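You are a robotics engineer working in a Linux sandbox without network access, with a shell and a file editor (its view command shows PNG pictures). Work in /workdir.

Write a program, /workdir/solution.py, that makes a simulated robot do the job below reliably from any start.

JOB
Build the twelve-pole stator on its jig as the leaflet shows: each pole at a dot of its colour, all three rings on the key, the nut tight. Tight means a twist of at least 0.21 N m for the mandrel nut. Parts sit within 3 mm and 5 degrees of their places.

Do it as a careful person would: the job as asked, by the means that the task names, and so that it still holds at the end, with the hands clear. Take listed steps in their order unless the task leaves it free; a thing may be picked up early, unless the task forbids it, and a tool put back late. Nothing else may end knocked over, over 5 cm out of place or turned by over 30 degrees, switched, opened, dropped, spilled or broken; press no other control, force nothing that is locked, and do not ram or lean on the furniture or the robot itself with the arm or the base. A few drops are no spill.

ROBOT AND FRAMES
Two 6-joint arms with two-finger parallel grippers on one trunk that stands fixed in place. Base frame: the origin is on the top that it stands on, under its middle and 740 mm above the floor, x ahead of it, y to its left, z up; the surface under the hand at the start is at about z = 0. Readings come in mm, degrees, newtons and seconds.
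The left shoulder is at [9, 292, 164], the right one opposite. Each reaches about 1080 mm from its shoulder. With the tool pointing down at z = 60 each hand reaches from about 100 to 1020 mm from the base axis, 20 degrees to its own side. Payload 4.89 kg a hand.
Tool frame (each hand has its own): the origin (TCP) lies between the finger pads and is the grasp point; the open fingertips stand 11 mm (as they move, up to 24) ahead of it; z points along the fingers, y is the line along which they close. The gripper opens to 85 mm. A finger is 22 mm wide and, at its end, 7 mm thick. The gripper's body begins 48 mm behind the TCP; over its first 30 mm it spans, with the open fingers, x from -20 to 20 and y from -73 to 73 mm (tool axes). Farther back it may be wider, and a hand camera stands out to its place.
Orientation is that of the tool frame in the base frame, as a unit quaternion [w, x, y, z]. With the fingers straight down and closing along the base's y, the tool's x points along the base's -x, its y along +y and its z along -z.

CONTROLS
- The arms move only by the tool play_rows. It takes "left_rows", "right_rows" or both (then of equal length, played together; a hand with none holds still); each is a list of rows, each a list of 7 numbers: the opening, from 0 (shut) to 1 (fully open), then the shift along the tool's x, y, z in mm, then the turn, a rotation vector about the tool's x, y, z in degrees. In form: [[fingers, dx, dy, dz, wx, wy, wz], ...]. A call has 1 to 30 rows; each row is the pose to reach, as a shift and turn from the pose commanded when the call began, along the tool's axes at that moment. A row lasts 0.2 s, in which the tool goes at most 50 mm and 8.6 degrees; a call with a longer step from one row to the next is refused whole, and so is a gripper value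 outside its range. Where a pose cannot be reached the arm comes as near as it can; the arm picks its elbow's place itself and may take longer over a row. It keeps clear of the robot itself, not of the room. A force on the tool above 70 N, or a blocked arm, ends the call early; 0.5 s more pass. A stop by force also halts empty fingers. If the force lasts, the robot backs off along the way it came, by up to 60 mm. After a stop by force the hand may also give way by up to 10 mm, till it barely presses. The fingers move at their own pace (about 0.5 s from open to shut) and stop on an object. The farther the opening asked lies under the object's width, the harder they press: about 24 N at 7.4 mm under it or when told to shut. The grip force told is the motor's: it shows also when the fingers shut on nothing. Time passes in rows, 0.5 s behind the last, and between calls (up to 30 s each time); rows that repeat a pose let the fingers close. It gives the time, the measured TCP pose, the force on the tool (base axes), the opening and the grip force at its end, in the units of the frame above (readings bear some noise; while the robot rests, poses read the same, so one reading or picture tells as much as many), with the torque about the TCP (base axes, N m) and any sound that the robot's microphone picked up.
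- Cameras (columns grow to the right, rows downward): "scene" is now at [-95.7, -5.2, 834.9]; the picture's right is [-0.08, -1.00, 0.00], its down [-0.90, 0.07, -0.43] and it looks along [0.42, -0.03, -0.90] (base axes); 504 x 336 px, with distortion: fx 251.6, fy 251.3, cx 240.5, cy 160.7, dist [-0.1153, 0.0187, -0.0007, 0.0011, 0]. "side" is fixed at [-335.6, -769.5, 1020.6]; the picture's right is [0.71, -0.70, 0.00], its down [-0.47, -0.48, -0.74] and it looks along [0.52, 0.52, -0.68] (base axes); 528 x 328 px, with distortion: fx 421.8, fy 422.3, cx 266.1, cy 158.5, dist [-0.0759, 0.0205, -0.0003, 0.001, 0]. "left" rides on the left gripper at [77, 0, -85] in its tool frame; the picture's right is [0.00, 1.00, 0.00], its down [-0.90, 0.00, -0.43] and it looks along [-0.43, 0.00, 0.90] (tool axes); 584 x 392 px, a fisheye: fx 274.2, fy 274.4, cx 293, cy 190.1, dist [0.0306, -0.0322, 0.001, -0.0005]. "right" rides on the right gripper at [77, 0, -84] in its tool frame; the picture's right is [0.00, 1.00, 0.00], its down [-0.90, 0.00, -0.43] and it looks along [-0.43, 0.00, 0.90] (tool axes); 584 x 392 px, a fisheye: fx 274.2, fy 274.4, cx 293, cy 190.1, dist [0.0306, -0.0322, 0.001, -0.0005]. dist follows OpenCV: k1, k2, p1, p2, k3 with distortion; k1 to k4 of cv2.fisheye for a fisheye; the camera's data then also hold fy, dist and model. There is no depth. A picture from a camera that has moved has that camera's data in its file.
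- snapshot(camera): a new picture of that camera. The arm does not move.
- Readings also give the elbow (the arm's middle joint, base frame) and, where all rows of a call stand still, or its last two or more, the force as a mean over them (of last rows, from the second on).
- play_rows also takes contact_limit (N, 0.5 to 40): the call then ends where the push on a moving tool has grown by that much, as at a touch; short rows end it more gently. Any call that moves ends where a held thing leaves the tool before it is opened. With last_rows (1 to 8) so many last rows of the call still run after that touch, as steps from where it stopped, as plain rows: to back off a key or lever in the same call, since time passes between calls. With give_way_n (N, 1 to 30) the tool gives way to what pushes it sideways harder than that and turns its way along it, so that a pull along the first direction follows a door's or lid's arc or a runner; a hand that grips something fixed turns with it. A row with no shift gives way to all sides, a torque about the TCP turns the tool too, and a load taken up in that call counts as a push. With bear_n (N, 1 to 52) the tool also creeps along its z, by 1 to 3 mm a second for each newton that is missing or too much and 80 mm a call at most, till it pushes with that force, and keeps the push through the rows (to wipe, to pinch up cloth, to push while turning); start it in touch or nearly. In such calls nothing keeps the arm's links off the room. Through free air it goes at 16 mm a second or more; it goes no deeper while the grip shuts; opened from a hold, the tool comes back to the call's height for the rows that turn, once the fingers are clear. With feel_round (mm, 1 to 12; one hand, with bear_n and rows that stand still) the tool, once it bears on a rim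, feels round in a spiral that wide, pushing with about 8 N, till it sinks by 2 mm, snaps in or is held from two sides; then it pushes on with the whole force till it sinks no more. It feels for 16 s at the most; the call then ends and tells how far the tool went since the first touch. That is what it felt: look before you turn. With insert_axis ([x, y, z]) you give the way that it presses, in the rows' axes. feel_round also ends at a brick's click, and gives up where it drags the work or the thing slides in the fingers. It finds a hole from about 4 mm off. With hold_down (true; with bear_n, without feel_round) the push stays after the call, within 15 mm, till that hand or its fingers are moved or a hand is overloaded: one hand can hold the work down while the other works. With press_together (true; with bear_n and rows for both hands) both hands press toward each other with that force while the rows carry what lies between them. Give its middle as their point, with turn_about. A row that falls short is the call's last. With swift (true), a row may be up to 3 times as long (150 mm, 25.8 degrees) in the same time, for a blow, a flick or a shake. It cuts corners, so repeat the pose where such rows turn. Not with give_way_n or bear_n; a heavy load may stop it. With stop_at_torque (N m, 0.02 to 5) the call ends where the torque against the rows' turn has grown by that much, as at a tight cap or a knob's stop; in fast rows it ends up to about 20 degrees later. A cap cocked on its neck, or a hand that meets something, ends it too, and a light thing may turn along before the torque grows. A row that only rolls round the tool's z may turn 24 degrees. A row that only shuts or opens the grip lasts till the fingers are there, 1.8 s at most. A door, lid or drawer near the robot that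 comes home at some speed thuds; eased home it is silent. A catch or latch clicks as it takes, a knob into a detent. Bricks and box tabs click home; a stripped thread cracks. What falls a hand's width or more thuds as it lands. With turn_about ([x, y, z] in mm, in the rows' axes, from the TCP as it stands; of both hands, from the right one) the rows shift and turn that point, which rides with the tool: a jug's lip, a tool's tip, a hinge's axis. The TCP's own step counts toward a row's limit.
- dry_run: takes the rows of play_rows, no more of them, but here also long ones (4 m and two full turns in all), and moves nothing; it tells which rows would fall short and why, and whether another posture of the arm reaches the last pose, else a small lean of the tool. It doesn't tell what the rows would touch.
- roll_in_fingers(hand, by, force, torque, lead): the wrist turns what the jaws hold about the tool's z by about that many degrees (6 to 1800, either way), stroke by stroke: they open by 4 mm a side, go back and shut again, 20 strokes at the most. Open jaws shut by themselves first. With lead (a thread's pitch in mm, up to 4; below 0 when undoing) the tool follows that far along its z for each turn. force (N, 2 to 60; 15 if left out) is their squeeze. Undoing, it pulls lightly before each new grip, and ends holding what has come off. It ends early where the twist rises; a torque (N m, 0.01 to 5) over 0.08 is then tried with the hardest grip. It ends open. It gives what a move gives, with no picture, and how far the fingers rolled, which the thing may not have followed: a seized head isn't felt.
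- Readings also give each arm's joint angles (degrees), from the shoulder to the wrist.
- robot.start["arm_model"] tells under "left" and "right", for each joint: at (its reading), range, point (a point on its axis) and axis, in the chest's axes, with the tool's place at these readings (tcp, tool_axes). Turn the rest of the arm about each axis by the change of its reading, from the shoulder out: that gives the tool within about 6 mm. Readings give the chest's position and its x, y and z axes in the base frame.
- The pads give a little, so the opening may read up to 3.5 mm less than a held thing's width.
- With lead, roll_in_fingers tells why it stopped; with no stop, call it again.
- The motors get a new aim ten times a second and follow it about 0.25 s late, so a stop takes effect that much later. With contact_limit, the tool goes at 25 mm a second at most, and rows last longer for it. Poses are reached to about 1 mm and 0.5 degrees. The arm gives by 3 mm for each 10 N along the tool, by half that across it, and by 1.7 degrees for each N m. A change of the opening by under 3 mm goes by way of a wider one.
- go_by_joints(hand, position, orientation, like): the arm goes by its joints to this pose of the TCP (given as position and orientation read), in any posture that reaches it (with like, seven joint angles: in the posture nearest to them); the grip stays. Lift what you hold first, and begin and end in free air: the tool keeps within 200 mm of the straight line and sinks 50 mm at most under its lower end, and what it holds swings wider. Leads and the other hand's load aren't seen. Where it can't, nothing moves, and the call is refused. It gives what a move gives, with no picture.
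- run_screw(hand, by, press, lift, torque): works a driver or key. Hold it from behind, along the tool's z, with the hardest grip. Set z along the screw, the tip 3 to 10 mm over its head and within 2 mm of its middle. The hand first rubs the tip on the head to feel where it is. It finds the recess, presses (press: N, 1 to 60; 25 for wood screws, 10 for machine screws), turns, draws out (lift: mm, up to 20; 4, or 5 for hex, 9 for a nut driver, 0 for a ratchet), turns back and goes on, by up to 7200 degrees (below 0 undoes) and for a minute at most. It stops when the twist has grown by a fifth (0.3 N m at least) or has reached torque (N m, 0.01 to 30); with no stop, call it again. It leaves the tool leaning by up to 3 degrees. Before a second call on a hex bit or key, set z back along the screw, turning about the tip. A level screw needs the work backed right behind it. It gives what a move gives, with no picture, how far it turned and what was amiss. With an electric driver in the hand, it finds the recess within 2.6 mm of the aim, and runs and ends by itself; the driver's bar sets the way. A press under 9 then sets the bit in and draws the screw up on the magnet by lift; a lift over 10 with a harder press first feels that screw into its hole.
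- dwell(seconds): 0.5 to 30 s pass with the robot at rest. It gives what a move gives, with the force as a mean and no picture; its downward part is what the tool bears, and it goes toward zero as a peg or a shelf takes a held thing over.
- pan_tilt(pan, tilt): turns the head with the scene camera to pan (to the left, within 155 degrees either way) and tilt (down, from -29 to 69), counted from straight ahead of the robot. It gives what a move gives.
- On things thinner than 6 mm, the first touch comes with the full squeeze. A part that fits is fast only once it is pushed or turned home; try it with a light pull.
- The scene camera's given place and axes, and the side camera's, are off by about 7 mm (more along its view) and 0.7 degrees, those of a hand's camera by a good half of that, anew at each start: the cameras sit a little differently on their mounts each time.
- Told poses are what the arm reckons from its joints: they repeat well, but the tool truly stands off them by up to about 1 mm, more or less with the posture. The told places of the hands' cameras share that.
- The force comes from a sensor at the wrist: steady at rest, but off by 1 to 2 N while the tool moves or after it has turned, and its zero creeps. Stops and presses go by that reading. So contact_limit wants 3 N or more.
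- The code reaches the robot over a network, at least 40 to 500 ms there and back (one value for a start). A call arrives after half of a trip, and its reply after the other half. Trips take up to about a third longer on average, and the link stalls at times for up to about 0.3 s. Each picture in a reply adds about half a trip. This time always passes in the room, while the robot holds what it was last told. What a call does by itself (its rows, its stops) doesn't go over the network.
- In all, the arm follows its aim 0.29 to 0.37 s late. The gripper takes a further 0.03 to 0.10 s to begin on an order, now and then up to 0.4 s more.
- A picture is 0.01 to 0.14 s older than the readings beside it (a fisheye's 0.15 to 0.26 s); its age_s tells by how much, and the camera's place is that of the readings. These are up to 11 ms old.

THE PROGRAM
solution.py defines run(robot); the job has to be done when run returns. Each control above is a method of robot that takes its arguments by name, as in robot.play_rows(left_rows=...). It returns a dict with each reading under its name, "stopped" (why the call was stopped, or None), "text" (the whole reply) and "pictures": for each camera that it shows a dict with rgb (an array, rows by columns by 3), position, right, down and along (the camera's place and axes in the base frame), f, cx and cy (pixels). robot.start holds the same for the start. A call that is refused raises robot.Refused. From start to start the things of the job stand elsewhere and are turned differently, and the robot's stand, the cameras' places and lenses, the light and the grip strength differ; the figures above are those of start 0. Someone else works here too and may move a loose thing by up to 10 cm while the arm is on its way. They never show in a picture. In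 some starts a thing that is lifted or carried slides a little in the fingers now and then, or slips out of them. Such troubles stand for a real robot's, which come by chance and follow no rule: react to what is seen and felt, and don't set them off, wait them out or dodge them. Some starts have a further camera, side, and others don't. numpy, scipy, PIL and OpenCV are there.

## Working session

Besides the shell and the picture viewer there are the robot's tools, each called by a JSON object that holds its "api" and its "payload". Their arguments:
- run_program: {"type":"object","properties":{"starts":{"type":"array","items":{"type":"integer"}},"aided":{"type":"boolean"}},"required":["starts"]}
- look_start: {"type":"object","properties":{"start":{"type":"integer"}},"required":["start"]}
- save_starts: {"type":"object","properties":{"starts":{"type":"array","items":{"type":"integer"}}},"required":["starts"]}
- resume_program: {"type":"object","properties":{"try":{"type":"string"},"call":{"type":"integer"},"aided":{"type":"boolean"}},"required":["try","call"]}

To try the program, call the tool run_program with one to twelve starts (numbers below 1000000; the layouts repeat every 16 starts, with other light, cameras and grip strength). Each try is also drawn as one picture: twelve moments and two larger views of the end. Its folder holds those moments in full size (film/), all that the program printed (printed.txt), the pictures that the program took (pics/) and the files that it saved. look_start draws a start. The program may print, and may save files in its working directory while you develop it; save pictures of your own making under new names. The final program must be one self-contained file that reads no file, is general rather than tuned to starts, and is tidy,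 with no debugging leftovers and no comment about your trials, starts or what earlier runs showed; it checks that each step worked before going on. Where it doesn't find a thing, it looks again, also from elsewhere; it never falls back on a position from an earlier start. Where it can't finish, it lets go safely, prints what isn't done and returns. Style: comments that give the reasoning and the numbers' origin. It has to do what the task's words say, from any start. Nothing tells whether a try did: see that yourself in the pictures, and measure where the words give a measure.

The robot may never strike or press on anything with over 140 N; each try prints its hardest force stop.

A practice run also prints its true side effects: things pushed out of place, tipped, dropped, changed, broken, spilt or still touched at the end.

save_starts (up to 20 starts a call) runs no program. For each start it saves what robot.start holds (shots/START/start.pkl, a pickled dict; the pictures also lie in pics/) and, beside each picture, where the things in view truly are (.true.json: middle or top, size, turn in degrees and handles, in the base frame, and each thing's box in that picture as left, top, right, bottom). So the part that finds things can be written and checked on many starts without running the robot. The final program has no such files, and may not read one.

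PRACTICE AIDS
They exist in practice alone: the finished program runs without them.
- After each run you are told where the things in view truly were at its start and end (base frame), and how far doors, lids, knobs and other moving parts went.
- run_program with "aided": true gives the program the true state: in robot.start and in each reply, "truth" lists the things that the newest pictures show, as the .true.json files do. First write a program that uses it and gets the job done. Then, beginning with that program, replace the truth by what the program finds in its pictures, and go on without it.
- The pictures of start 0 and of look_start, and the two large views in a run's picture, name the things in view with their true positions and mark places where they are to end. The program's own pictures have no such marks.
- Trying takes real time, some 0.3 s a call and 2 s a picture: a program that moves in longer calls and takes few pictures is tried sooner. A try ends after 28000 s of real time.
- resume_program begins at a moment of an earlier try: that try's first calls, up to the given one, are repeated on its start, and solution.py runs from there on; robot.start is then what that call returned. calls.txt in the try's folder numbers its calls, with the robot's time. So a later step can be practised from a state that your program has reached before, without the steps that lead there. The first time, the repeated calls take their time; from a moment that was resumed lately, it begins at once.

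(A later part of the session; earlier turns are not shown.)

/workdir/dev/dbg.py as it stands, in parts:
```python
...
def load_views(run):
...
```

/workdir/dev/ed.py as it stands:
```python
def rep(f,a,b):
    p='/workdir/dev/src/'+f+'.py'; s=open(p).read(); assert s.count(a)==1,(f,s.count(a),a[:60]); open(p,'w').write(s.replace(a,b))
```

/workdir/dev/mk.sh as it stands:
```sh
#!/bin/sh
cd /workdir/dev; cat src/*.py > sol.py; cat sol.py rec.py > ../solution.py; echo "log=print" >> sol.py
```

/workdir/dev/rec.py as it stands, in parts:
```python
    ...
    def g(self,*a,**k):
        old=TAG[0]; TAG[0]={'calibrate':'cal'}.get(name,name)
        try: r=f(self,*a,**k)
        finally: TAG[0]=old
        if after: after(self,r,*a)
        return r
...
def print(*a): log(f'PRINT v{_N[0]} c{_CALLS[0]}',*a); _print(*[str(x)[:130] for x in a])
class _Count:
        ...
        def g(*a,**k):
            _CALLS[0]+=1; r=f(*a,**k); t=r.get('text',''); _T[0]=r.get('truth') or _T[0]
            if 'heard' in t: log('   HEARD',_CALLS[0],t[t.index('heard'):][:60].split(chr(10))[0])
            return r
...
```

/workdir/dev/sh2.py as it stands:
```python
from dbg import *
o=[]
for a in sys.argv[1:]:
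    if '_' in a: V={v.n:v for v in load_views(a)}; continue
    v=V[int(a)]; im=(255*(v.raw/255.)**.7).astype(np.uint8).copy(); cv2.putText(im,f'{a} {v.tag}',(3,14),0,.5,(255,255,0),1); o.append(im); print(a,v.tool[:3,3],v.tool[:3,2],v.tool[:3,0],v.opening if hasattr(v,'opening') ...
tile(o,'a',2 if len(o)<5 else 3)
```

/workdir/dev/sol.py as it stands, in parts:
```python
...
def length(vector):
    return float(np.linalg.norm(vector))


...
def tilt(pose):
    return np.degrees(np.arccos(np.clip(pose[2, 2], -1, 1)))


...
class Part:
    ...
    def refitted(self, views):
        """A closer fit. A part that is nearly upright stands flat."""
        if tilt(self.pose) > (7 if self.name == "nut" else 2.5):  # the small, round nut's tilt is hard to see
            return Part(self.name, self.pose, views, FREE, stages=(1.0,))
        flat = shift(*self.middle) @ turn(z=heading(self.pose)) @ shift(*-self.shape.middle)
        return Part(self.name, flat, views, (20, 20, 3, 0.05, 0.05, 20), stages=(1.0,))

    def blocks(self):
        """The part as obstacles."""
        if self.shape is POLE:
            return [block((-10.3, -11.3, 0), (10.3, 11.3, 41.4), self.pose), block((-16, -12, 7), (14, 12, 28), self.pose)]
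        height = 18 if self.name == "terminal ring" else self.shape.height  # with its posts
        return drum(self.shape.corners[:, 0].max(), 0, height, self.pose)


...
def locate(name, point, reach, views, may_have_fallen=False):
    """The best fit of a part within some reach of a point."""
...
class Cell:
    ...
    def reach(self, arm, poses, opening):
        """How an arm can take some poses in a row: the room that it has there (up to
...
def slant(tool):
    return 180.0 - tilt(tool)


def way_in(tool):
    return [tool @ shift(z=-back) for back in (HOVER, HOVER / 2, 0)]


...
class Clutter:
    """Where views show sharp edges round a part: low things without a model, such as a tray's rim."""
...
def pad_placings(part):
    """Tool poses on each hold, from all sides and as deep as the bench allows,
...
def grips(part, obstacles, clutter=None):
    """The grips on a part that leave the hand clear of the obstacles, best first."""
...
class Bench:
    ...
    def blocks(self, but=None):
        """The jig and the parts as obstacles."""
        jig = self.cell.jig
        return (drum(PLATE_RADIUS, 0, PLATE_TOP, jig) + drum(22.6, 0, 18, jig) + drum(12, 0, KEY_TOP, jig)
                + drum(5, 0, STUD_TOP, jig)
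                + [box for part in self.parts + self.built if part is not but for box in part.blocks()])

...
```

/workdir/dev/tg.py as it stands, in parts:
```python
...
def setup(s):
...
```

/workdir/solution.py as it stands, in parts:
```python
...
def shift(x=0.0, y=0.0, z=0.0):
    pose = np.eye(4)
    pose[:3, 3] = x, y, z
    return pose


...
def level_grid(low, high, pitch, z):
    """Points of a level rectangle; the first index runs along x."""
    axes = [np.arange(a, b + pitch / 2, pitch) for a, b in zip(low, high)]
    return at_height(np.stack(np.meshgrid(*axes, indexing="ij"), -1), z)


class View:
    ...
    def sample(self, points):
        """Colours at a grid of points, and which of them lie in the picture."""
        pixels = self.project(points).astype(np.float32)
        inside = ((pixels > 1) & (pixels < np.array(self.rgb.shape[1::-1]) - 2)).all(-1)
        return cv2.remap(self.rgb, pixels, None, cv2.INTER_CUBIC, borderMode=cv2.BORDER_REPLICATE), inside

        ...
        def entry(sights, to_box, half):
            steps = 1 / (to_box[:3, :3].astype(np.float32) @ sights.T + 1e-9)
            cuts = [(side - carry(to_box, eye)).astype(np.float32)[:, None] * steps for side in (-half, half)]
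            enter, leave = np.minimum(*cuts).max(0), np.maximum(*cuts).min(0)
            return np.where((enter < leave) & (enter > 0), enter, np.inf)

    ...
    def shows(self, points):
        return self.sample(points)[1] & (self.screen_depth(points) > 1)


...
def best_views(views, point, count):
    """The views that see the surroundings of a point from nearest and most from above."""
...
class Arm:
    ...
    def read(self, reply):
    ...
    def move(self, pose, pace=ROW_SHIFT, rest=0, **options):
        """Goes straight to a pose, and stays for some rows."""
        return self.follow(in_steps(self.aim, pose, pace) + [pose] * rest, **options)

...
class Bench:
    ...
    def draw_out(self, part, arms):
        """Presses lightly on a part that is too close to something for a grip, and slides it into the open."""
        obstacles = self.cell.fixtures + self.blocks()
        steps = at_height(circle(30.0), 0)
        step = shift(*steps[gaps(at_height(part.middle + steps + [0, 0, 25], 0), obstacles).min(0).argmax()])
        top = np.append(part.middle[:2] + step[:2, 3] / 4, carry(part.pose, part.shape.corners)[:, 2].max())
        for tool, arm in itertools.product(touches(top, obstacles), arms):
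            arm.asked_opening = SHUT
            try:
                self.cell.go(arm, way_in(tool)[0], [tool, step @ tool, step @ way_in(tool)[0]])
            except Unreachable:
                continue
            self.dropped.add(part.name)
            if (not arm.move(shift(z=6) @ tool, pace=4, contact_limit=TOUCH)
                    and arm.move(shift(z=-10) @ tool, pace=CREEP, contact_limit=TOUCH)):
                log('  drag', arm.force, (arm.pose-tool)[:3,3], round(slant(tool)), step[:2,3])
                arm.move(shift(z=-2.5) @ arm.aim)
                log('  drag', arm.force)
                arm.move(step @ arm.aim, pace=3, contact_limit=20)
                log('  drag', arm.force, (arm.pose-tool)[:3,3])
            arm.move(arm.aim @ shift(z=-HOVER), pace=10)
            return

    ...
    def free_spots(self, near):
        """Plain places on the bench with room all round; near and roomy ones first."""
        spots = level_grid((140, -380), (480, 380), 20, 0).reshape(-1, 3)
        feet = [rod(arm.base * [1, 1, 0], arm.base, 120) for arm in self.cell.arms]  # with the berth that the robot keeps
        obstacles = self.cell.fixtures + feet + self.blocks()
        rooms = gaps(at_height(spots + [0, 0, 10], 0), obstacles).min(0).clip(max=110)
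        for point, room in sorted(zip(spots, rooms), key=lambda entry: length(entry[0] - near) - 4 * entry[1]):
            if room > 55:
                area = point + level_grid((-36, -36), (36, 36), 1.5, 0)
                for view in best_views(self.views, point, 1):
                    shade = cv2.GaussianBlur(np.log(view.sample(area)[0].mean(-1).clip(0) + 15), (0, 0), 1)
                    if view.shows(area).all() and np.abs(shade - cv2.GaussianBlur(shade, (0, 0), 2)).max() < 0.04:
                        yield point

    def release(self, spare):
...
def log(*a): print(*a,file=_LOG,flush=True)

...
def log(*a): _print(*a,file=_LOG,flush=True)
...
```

```bash
cd /workdir; cut -c1-150 runs/028_start3/log.txt | grep -v "lift\|dots" | head -70; echo; grep "drag\|INSPECT\|roll\|press\|PRINT" runs/028_start7/log.txt | cut -c1-170
```

```text
left [ 4.17 -4.19  7.16 -0.19  0.04  0.01] [275.07 -30.17   0.21] 179.96
right [ 4.2   0.01  6.37 -0.06 -0.04 -0.33] [275.04 -30.44   0.05] 179.98
stock 17 red 306,-265 t1 m1.0; yell 337,153 t0 m0.9; red 155,211 t2 m0.6; yell 75,-181 t3 m0.4; yell 343,215 t1 m0.7; red 132,110 t1 m0.7; yell 316,29
INSPECT v24 c107 cpu43 right hub [384.87 -37.46   9.75] 133 0 true slotted hub [385.0, -37.0, 10.0] y43.0 t0
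  drag [ 0.  -0.2  0. ] [ 0.03 -0.14 -0.39] 0 [30.  0.]
  drag [-0.8  0.5  4.2]
  drag [ 0.2 -0.6  6.3] [ 8.43 -0.24 -0.49]
PRINT v24 c117 hub: no grip on it is in reach
stock 17 hub 387,-36 t4 m1.4; red 306,-265 t1 m1.0; yell 337,153 t0 m0.9; red 155,211 t2 m0.6; yell 75,-181 t3 m0.4; yell 343,215 t1 m0.7; red 132,110
comb v29 [('hub', array([387., -36.,  10.]), 4, 1.42, 'true slotted hub [387.0, -36.0, 10.0] y43.0 t0')]
comb v29 [('hub', array([387., -36.,  10.]), 4, 1.42, 'true slotted hub [387.0, -36.0, 10.0] y43.0 t0')]
INSPECT v31 c142 cpu86 right hub [387.26 -36.51   9.65] 133 0 true slotted hub [387.0, -36.0, 10.0] y43.0 t0
  unreachable True 1 [387.25 -36.51  24.15] (row 1: joint 6 at its end (1 is at the shoulder); short by 10.0 mm and 26.0 degrees; another posture of t
  grasp c155 [ 0.02  0.04 24.77] slant 0 0 58.1 69.0 True
  unreachable True 1 [275.02 -30.48  42.82] (row 1: joint 6 at its end (1 is at the shoulder); short by 63.0 mm and 27.0 degrees; another posture of t
  held 0.2 [ 0.1  0.2 -0.3] 0.4 [1.4  0.57] TRUE v32 [ 0.6 -0.3 -0.9] yaw 0 t1
  lower False 75.0 [ 0.12 -0.32  0.63  0.2   0.11  0.18] [-0.15  0.11 -3.25] 58.1
  lower False 65.0 [ 0.42 -0.22  0.33  0.2   0.11  0.18] [ 0.25  0.06 -2.81] 58.1
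  lower False 23.0 [ 0.02 -0.32  0.28  0.2   0.11  0.18] [-0.12 -0.04 -2.89] 58.1
  lower False 16.0 [-0.13 -0.51  1.78 -0.    0.    0.28] [-0.57 -1.45  2.07] 58.1
  unreachable True 1 [275.04 -30.44  61.31] (row 1: joint 6 at its end (1 is at the shoulder); short by 47.0 mm and 48.0 degrees; another posture of t
  press 0.3 [-2.32 -1.45  8.79]
  sight hub [-0.2 -0.2  0.4] [1.81 0.66 1.  ]
INSPECT v36 c198 cpu99 right red [ 305.53 -265.17   24.63] 180 0 true red pole [307.0, -265.0, 25.0] y180.0 t0
  drag [ 0.6 -0.3  0.6] [-0.08 -0.13  0.14] 0 [-15.   -25.98]
  drag [-0.5 -0.3  4.8]
  drag [ 0.5  0.5 -0.2] [-14.58 -25.93  -2.26]
PRINT v36 c208 red: no grip on it is in reach
stock 16 red 302,-293 t91 m1.3; blue 282,-181 t1 m0.4; star 436,-194 t1 m1.8; term 415,-300 t1 m1.4; blue 151,-147 t119 m0.1; nut 461,-393 t3 m1.2; ye
INSPECT v40 c224 cpu122 right red [ 301.62 -293.4    12.67] 152 90 true red pole [303.0, -294.0, 13.0] y152.0 t90
  grasp c237 [ -1.2  -23.84  24.42] slant 75 20 30.0 41.0 False
PRINT v41 c239 red: DROPPED
stock 13 red 310,-308 t31 m0.2; blue 341,-440 t2 m1.0; blue 282,-181 t1 m0.5; term 415,-300 t0 m1.5; star 435,-194 t1 m1.8; nut 460,-393 t3 m1.3; yell
INSPECT v45 c258 cpu139 right red [ 311.42 -304.53   13.8 ] 170 90 true red pole [313.0, -304.0, 13.0] y170.0 t90
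  drag [0.3 0.1 0.5] [ 0.1  -0.33 -2.37] 15 [-30.   0.]
  drag [-1.1  1.   5.3]
  drag [ 0.2  0.1 -0.2] [-30.2    0.37  -4.57]
PRINT v45 c270 red: no grip on it is in reach
stock 13 red 315,-308 t90 m1.3; blue 341,-441 t1 m0.9; blue 282,-181 t1 m0.5; term 415,-300 t1 m1.5; star 436,-194 t1 m1.8; nut 461,-393 t3 m1.4; yell
INSPECT v49 c286 cpu160 right red [ 315.24 -307.28   12.72] 171 90 true red pole [317.0, -307.0, 13.0] y171.0 t90
  met [-0.74 -1.06  8.92] 30.0 47
PRINT v50 c297 red: a finger met something
stock 13 red 315,-305 t92 m0.8; blue 341,-440 t1 m0.8; blue 281,-179 t2 m0.5; term 414,-300 t1 m1.5; star 435,-194 t1 m1.8; nut 460,-393 t2 m1.3; yell
INSPECT v54 c319 cpu174 left red [ 315.87 -305.35   12.53] 172 90 true red pole [317.0, -305.0, 13.0] y172.0 t90
  grasp c330 [  3.87 -14.93  20.7 ] slant 90 1 42.1 52.4 False
  set down c340 [ 299.89 -320.31   12.58]
INSPECT v57 c352 cpu180 left red [ 299.94 -320.32   13.01] 172 90 true red pole [301.0, -320.0, 13.0] y172.0 t90
  grasp c363 [  4.43 -15.42  20.7 ] slant 90 1 42.1 52.4 False
  set down c373 [ 300.28 -320.17   13.47]
INSPECT v60 c385 cpu187 left red [ 300.27 -320.1    12.74] 172 90 true red pole [301.0, -320.0, 13.0] y172.0 t90
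  grasp c396 [  4.52 -15.23  20.7 ] slant 90 1 42.1 52.4 False
  set down c406 [ 300.54 -320.09   12.73]
INSPECT v63 c418 cpu192 left red [ 300.08 -320.2    12.74] 172 90 true red pole [301.0, -320.0, 13.0] y172.0 t90
  grasp c429 [  4.34 -15.41  20.7 ] slant 90 1 42.1 52.4 False
  set down c439 [ 300.32 -320.15   12.4 ]
INSPECT v66 c451 cpu197 left red [ 300.38 -320.11   12.82] 172 91 true red pole [301.0, -320.0, 13.0] y172.0 t90
  grasp c462 [  3.96 -15.19  20.7 ] slant 90 1 42.1 52.4 False
  set down c472 [ 300.12 -320.41   13.1 ]
INSPECT v69 c484 cpu203 left red [ 300.24 -320.5    12.88] 172 90 true red pole [301.0, -320.0, 13.0] y172.0 t90
  grasp c495 [  3.98 -15.04  20.7 ] slant 90 1 42.1 52.4 False
  set down c505 [ 300.13 -320.15   13.14]
INSPECT v72 c517 cpu208 left red [ 300.63 -320.1    12.97] 172 90 true red pole [302.0, -320.0, 13.0] y172.0 t90
  grasp c528 [  4.44 -15.32  20.7 ] slant 90 1 42.1 52.4 False
  set down c538 [ 300.54 -320.14   13.26]
INSPECT v75 c550 cpu215 left red [ 300.25 -320.58   12.24] 172 90 true red pole [301.0, -320.0, 13.0] y172.0 t90
  grasp c561 [  4.29 -15.13  20.7 ] slant 90 1 42.1 52.4 False
  set down c571 [ 300.25 -320.06   12.68]
INSPECT v78 c583 cpu221 left red [ 300.32 -320.37   13.05] 172 90 true red pole [301.0, -320.0, 13.0] y172.0 t90
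  grasp c594 [  4.23 -15.11  20.7 ] slant 90 1 42.1 52.4 False
  set down c604 [ 300.69 -319.85   13.21]

INSPECT v24 c111 cpu45 left hub [480.82 298.16  10.57] 175 0 true slotted hub [481.0, 298.0, 10.0] y85.0 t0
  drag [ 0.2 -0.1  0.1] [-0.27  0.34 -1.2 ] 0 [15.   25.98]
  drag [-1.2 -0.1  4.7]
  drag [-2.8 -3.6  7.4] [14.73 25.34 -1.7 ]
PRINT v24 c121 hub: no grip on it is in reach
INSPECT v28 c137 cpu68 left hub [488.16 306.39  10.1 ] 175 0 true slotted hub [489.0, 306.0, 10.0] y85.0 t0
  press -0.3 [-1.01  1.46  6.94]
INSPECT v33 c183 cpu76 left red [ 267.05 -200.82   24.91] 165 0 true red pole [268.0, -201.0, 25.0] y164.0 t0
  drag [0.3 0.1 0.6] [ 0.5   0.12 -0.64] 0 [15.   25.98]
  drag [0.  1.7 6.2]
PRINT v33 c194 red: stopped in row 11 (left hand): the held thing left the tool
INSPECT v37 c217 cpu95 right red [246.1  375.86  20.25] 37 0 true red pole [245.0, 375.0, 21.0] y37.0 t0
PRINT v38 c232 red: DROPPED
INSPECT v42 c253 cpu104 left red [245.53 375.72  21.01] 41 0 true red pole [245.0, 375.0, 21.0] y41.0 t0
INSPECT v44 c269 cpu110 right red [245.43 375.89  20.66] 41 0 true red pole [245.0, 375.0, 21.0] y41.0 t0
  drag [-0.5 -0.6  0.5] [ 0.27  0.11 -0.39] 0 [-30.   0.]
  drag [-0.8 -1.3  5.5]
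  drag [ 0.7 -0.1  0.1] [-29.93  -0.09  -2.99]
PRINT v44 c286 red: no grip on it is in reach
INSPECT v48 c310 cpu124 right red [213.37 385.94   8.3 ] 65 89 true red pole [213.0, 385.0, 9.0] y65.0 t90
INSPECT v51 c347 cpu130 right red [179.01 214.47   8.67] 133 90 true red pole [180.0, 214.0, 9.0] y133.0 t90
INSPECT v54 c382 cpu136 right red [181.31 201.2   20.5 ] 125 0 true red pole [182.0, 200.0, 21.0] y125.0 t0
  press 0.3 [-1.68 -1.43  8.66]
INSPECT v71 c484 cpu165 right red [134.6   84.13  20.25] 99 0 true red pole [135.0, 83.0, 21.0] y99.0 t0
  press 0.2 [-2.19 -1.41  7.92]
INSPECT v78 c541 cpu168 right flange [406.44 -16.25   8.27] 12 0 true locking flange [406.0, -16.0, 9.0] y-78.0 t0
  drag [-0.4 -0.6 -0.1] [ 0.26  0.65 -0.4 ] 0 [30.  0.]
  drag [-1.5 -1.3  5.8]
  drag [-4.3 -1.7 12. ] [29.06  0.45 -0.3 ]
PRINT v78 c551 flange: no grip on it is in reach
INSPECT v82 c567 cpu181 right flange [428.82 -14.31   8.26] 11 0 true locking flange [429.0, -14.0, 9.0] y-79.0 t0
  press -0.0 [-1.26 -1.26  8.64]
INSPECT v89 c633 cpu187 right star ring [ 461.94 -131.08    4.57] 132 0 true star ring [462.0, -131.0, 5.0] y41.0 t0
  drag [ 0.3 -0.8  0.2] [ 0.1   0.04 -0.63] 0 [-7.76 28.98]
  drag [-0.9 -0.9  6.1]
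PRINT v89 c642 star ring: stopped in row 10 (right hand): the held thing left the tool
INSPECT v93 c658 cpu197 right star ring [ 456.14 -102.62    4.25] 131 0 true star ring [456.0, -103.0, 5.0] y41.0 t0
  press 0.2 [-1.33 -0.65  8.01]
INSPECT v100 c718 cpu203 right terminal ring [ 458.19 -248.95    4.26] 22 0 true terminal ring [458.0, -249.0, 9.0] y-68.0 t0
  drag [ 0.7 -0.1  1. ] [ 0.75  0.3  -0.68] 0 [18.26 23.8 ]
  drag [-0.7 -0.3  3.9]
  drag [-0.1  0.  -0.2] [18.25 23.6  -3.48]
PRINT v100 c728 terminal ring: no grip on it is in reach
INSPECT v104 c744 cpu220 right terminal ring [ 475.77 -224.82    4.08] 19 0 true terminal ring [476.0, -225.0, 9.0] y-71.0 t0
  press 0.5 [-1.   -1.48 10.67]
INSPECT v110 c796 cpu227 right nut [ 538.11 -316.97   11.11] 0 0 true blue pole [361.0, -204.0, 25.0] y-158.0 t0
  drag [ 0.  -1.2  1.3] [-0.04  0.3  -0.28] 0 [-11.48 -27.72]
  drag [-0.8 -0.6  4.3]
  drag [1.8 3.5 7.8] [-10.04 -26.7   -0.08]
PRINT v110 c806 nut: no grip on it is in reach
INSPECT v114 c822 cpu236 right nut [ 528.23 -341.83   10.92] -12 0 true red pole [329.0, -288.0, 25.0] y-72.0 t0
  roll [275.2 -29.2 113.3] fingers rolled: 900.0|strokes: 6
PRINT v116 c847 nut: ROLL INTERRUPTED
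  roll [274.3 -29.7 111.3] fingers rolled: 900.0|strokes: 6
  roll [275.  -29.9 109.8] fingers rolled: 341.0|strokes: 4|stopped: the twist at the wrist rose to the torque asked for
  roll [275.1 -29.8 109.9] fingers rolled: 1.0|strokes: 2|stopped: the twist at the wrist rose to the torque asked for
  press 0.4 [-1.14  1.21  7.13]
PRINT v122 c892 The stator is built and its nut is tight.
```

```bash
cd /workdir/dev; cat > /tmp/t.py <<'EOF'
import sys; sys.path.insert(0,'/workdir/dev')
from tg import *
V={v.n:v for v in load_views('028_start3')}; j=setup(3); b=j.bench
b.parts=[p for p in b.parts if p.name!='hub' and length(p.middle-[307,-265,25])>10]
vs=[V[58],V[59]]
p=locate('red',np.array([300,-320,13.]),12,vs,True).refitted(vs); print(p.pose)
from collections import Counter
print(Counter(r for _,r,_,_ in pad_placings(p)))
for cl in (None,Clutter(p,vs)):
  gs=grips(p,j.cell.fixtures+b.blocks(),cl)
  print([(g.width,round(slant(p.pose@g.pose)),round(tilt(g.resting)),[round((j.cell.reach(a,way_in(p.pose@g.pose),g.opening) or [-1])[0]) for a in j.cell.arms]) for g in gs][:24],len(gs))
EOF
OMP_NUM_THREADS=1 python3 /tmp/t.py; python3 sh2.py 028_start3 49 58
```

```text
[[  -0.96   -0.24   -0.14  303.24]
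 [   0.14    0.04   -0.99 -299.6 ]
 [   0.24   -0.97   -0.01   12.91]
 [   0.      0.      0.      1.  ]]
Counter({5: 70, 1: 38})
[(30.0, 47, 0, [-1, 20]), (30.0, 47, 0, [-1, 20]), (30.0, 47, 0, [-1, 20]), (30.0, 47, 0, [-1, 20]), (30.0, 33, 5, [-1, 20]), (30.0, 33, 10, [-1, 20]), (30.0, 21, 20, [20, 20]), (30.0, 21, 20, [20, 20]), (30.0, 14, 35, [20, 20]), (30.0, 14, 35, [20, 20]), (30.0, 14, 35, [20, 20]), (30.0, 14, 35, [20, 20]), (30.0, 14, 40, [20, 20]), (30.0, 14, 35, [20, 20]), (30.0, 14, 35, [20, 20]), (30.0, 14, 35, [20, 20]), (30.0, 14, 40, [20, 20]), (30.0, 14, 40, [20, 20]), (30.0, 20, 50, [20, 20]), (30.0, 20, 50, [20, 20]), (30.0, 20, 50, [20, 20]), (30.0, 20, 50, [20, 20]), (30.0, 20, 50, [20, 20]), (30.0, 20, 55, [20, 20])] 101
[(30.0, 47, 0, [-1, 20]), (30.0, 47, 0, [-1, 20]), (30.0, 33, 5, [-1, 20]), (30.0, 33, 10, [-1, 20]), (30.0, 47, 0, [-1, 20]), (30.0, 47, 0, [-1, 20]), (30.0, 21, 20, [20, 20]), (30.0, 21, 20, [20, 20]), (30.0, 14, 35, [20, 20]), (30.0, 14, 40, [20, 20]), (30.0, 14, 35, [20, 20]), (30.0, 14, 35, [20, 20]), (30.0, 14, 35, [20, 20]), (30.0, 14, 35, [20, 20]), (30.0, 14, 40, [20, 20]), (30.0, 14, 35, [20, 20]), (30.0, 14, 35, [20, 20]), (30.0, 14, 40, [20, 20]), (30.0, 20, 50, [20, 20]), (30.0, 20, 55, [20, 20]), (30.0, 20, 50, [20, 20]), (30.0, 20, 50, [20, 20]), (30.0, 20, 50, [20, 20]), (30.0, 20, 50, [20, 20])] 101
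49 [ 323.2 -348.2   62.4] [-0.06  0.73 -0.68] [0.28 0.67 0.69] 
58 [ 324.4 -332.4   85.5] [ 0.09 -0.05 -0.99] [-0.89  0.45 -0.1 ] 
```

View /workdir/pics/a.png

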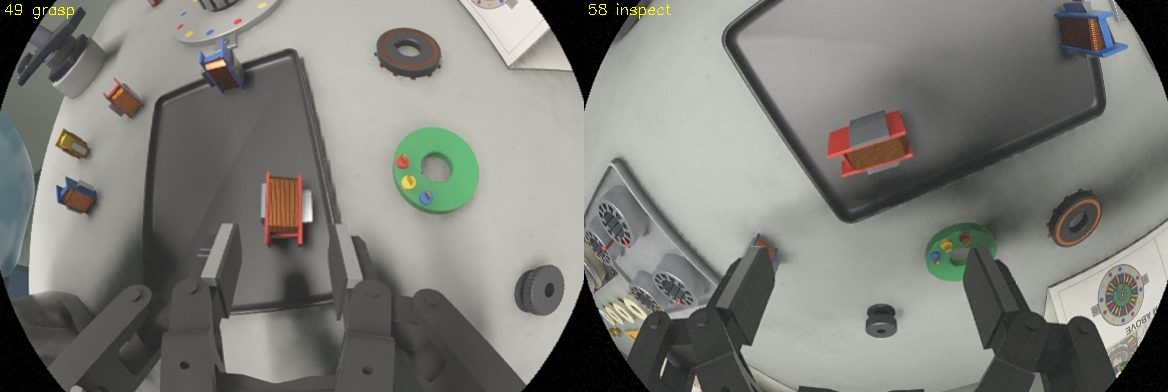

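```bash
cd /workdir/dev; cat > /tmp/e8.py <<'EOF'
import sys,re; sys.path.insert(0,'/workdir/dev')
from ed import rep
rep('i_bench','''        """Plain places on the bench with room all round; near and roomy ones first."""
''','''        """Plain places on the bench with room all round; near and roomy ones first, those of mishaps last."""
''')
rep('i_bench','''        for point, room in sorted(zip(spots, rooms), key=lambda entry: length(entry[0] - near) - 4 * entry[1]):
            if room > 55:
                area = point + level_grid((-36, -36), (36, 36), 1.5, 0)
                for view in best_views(self.views, point, 1):
                    shade = cv2.GaussianBlur(np.log(view.sample(area)[0].mean(-1).clip(0) + 15), (0, 0), 1)
                    if view.shows(area).all() and np.abs(shade - cv2.GaussianBlur(shade, (0, 0), 2)).max() < 0.04:
                        yield point
''','''        costs = np.linalg.norm(spots - near, axis=1) - 4 * rooms
        costs += 300 * sum(np.linalg.norm((spots - place)[:, :2], axis=1) < 55 for place in self.mishaps)
        for point in spots[rooms > 55][np.argsort(costs[rooms > 55])]:
            area = point + level_grid((-36, -36), (36, 36), 1.5, 0)
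            for view in best_views(self.views, point, 1):
                shade = cv2.GaussianBlur(np.log(view.sample(area)[0].mean(-1).clip(0) + 15), (0, 0), 1)
                if view.shows(area).all() and np.abs(shade - cv2.GaussianBlur(shade, (0, 0), 2)).max() < 0.04:
                    yield point
''')
rep('i_bench','''                log('  drag', arm.force, (arm.pose-tool)[:3,3], round(slant(tool)), step[:2,3])
                arm.move(shift(z=-2.5) @ arm.aim)
                log('  drag', arm.force)
                arm.move(step @ arm.aim, pace=3, contact_limit=20)
''','''                arm.move(shift(z=-3.5) @ arm.aim)  # the arm's give makes that a push of some 8 N
                arm.move(step @ arm.aim, pace=3, contact_limit=20)
''')
EOF
python3 /tmp/e8.py; sh mk.sh; grep -n "stopped" ../runs/028_start3/calls.txt | head; sed -n 113,118p ../runs/028_start3/calls.txt | cut -c1-300
cat > fin.sh <<'EOF'
#!/bin/sh
# builds the final solution.py: the sources without their log lines
cd /workdir/dev; cat src/*.py | grep -v "^ *log(\|: log(" | sed 's/touched = arm.move/arm.move/' > ../solution.py; python3 -c "import ast;ast.parse(open('/workdir/solution.py').read())"; grep -n "[^.]log(\|[^a-z]trh\?(" ../solution.py
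EOF
```

```text
113 164.3 s play_rows
114 166.3 s play_rows
115 167.2 s play_rows
116 168.8 s play_rows
117 170.5 s play_rows
118 170.6 s dry_run
```

```bash
cd /workdir/dev; sh mk.sh; tail -3 ../solution.py | cut -c1-80
```

```text
    m=carry(seat,[-1.18,0,20.7]); t=min(_T[0],key=lambda t:length(t['centre']-m)
    return f"T {(seat[:3,:3].T@(t['centre']-m)).round(1)} yaw {round(wrap(t['yaw
_wrap(Bench,'note_best',lambda s,r,*a:log(f'comb v{_N[0]}',[(p.name,p.middle.rou
```

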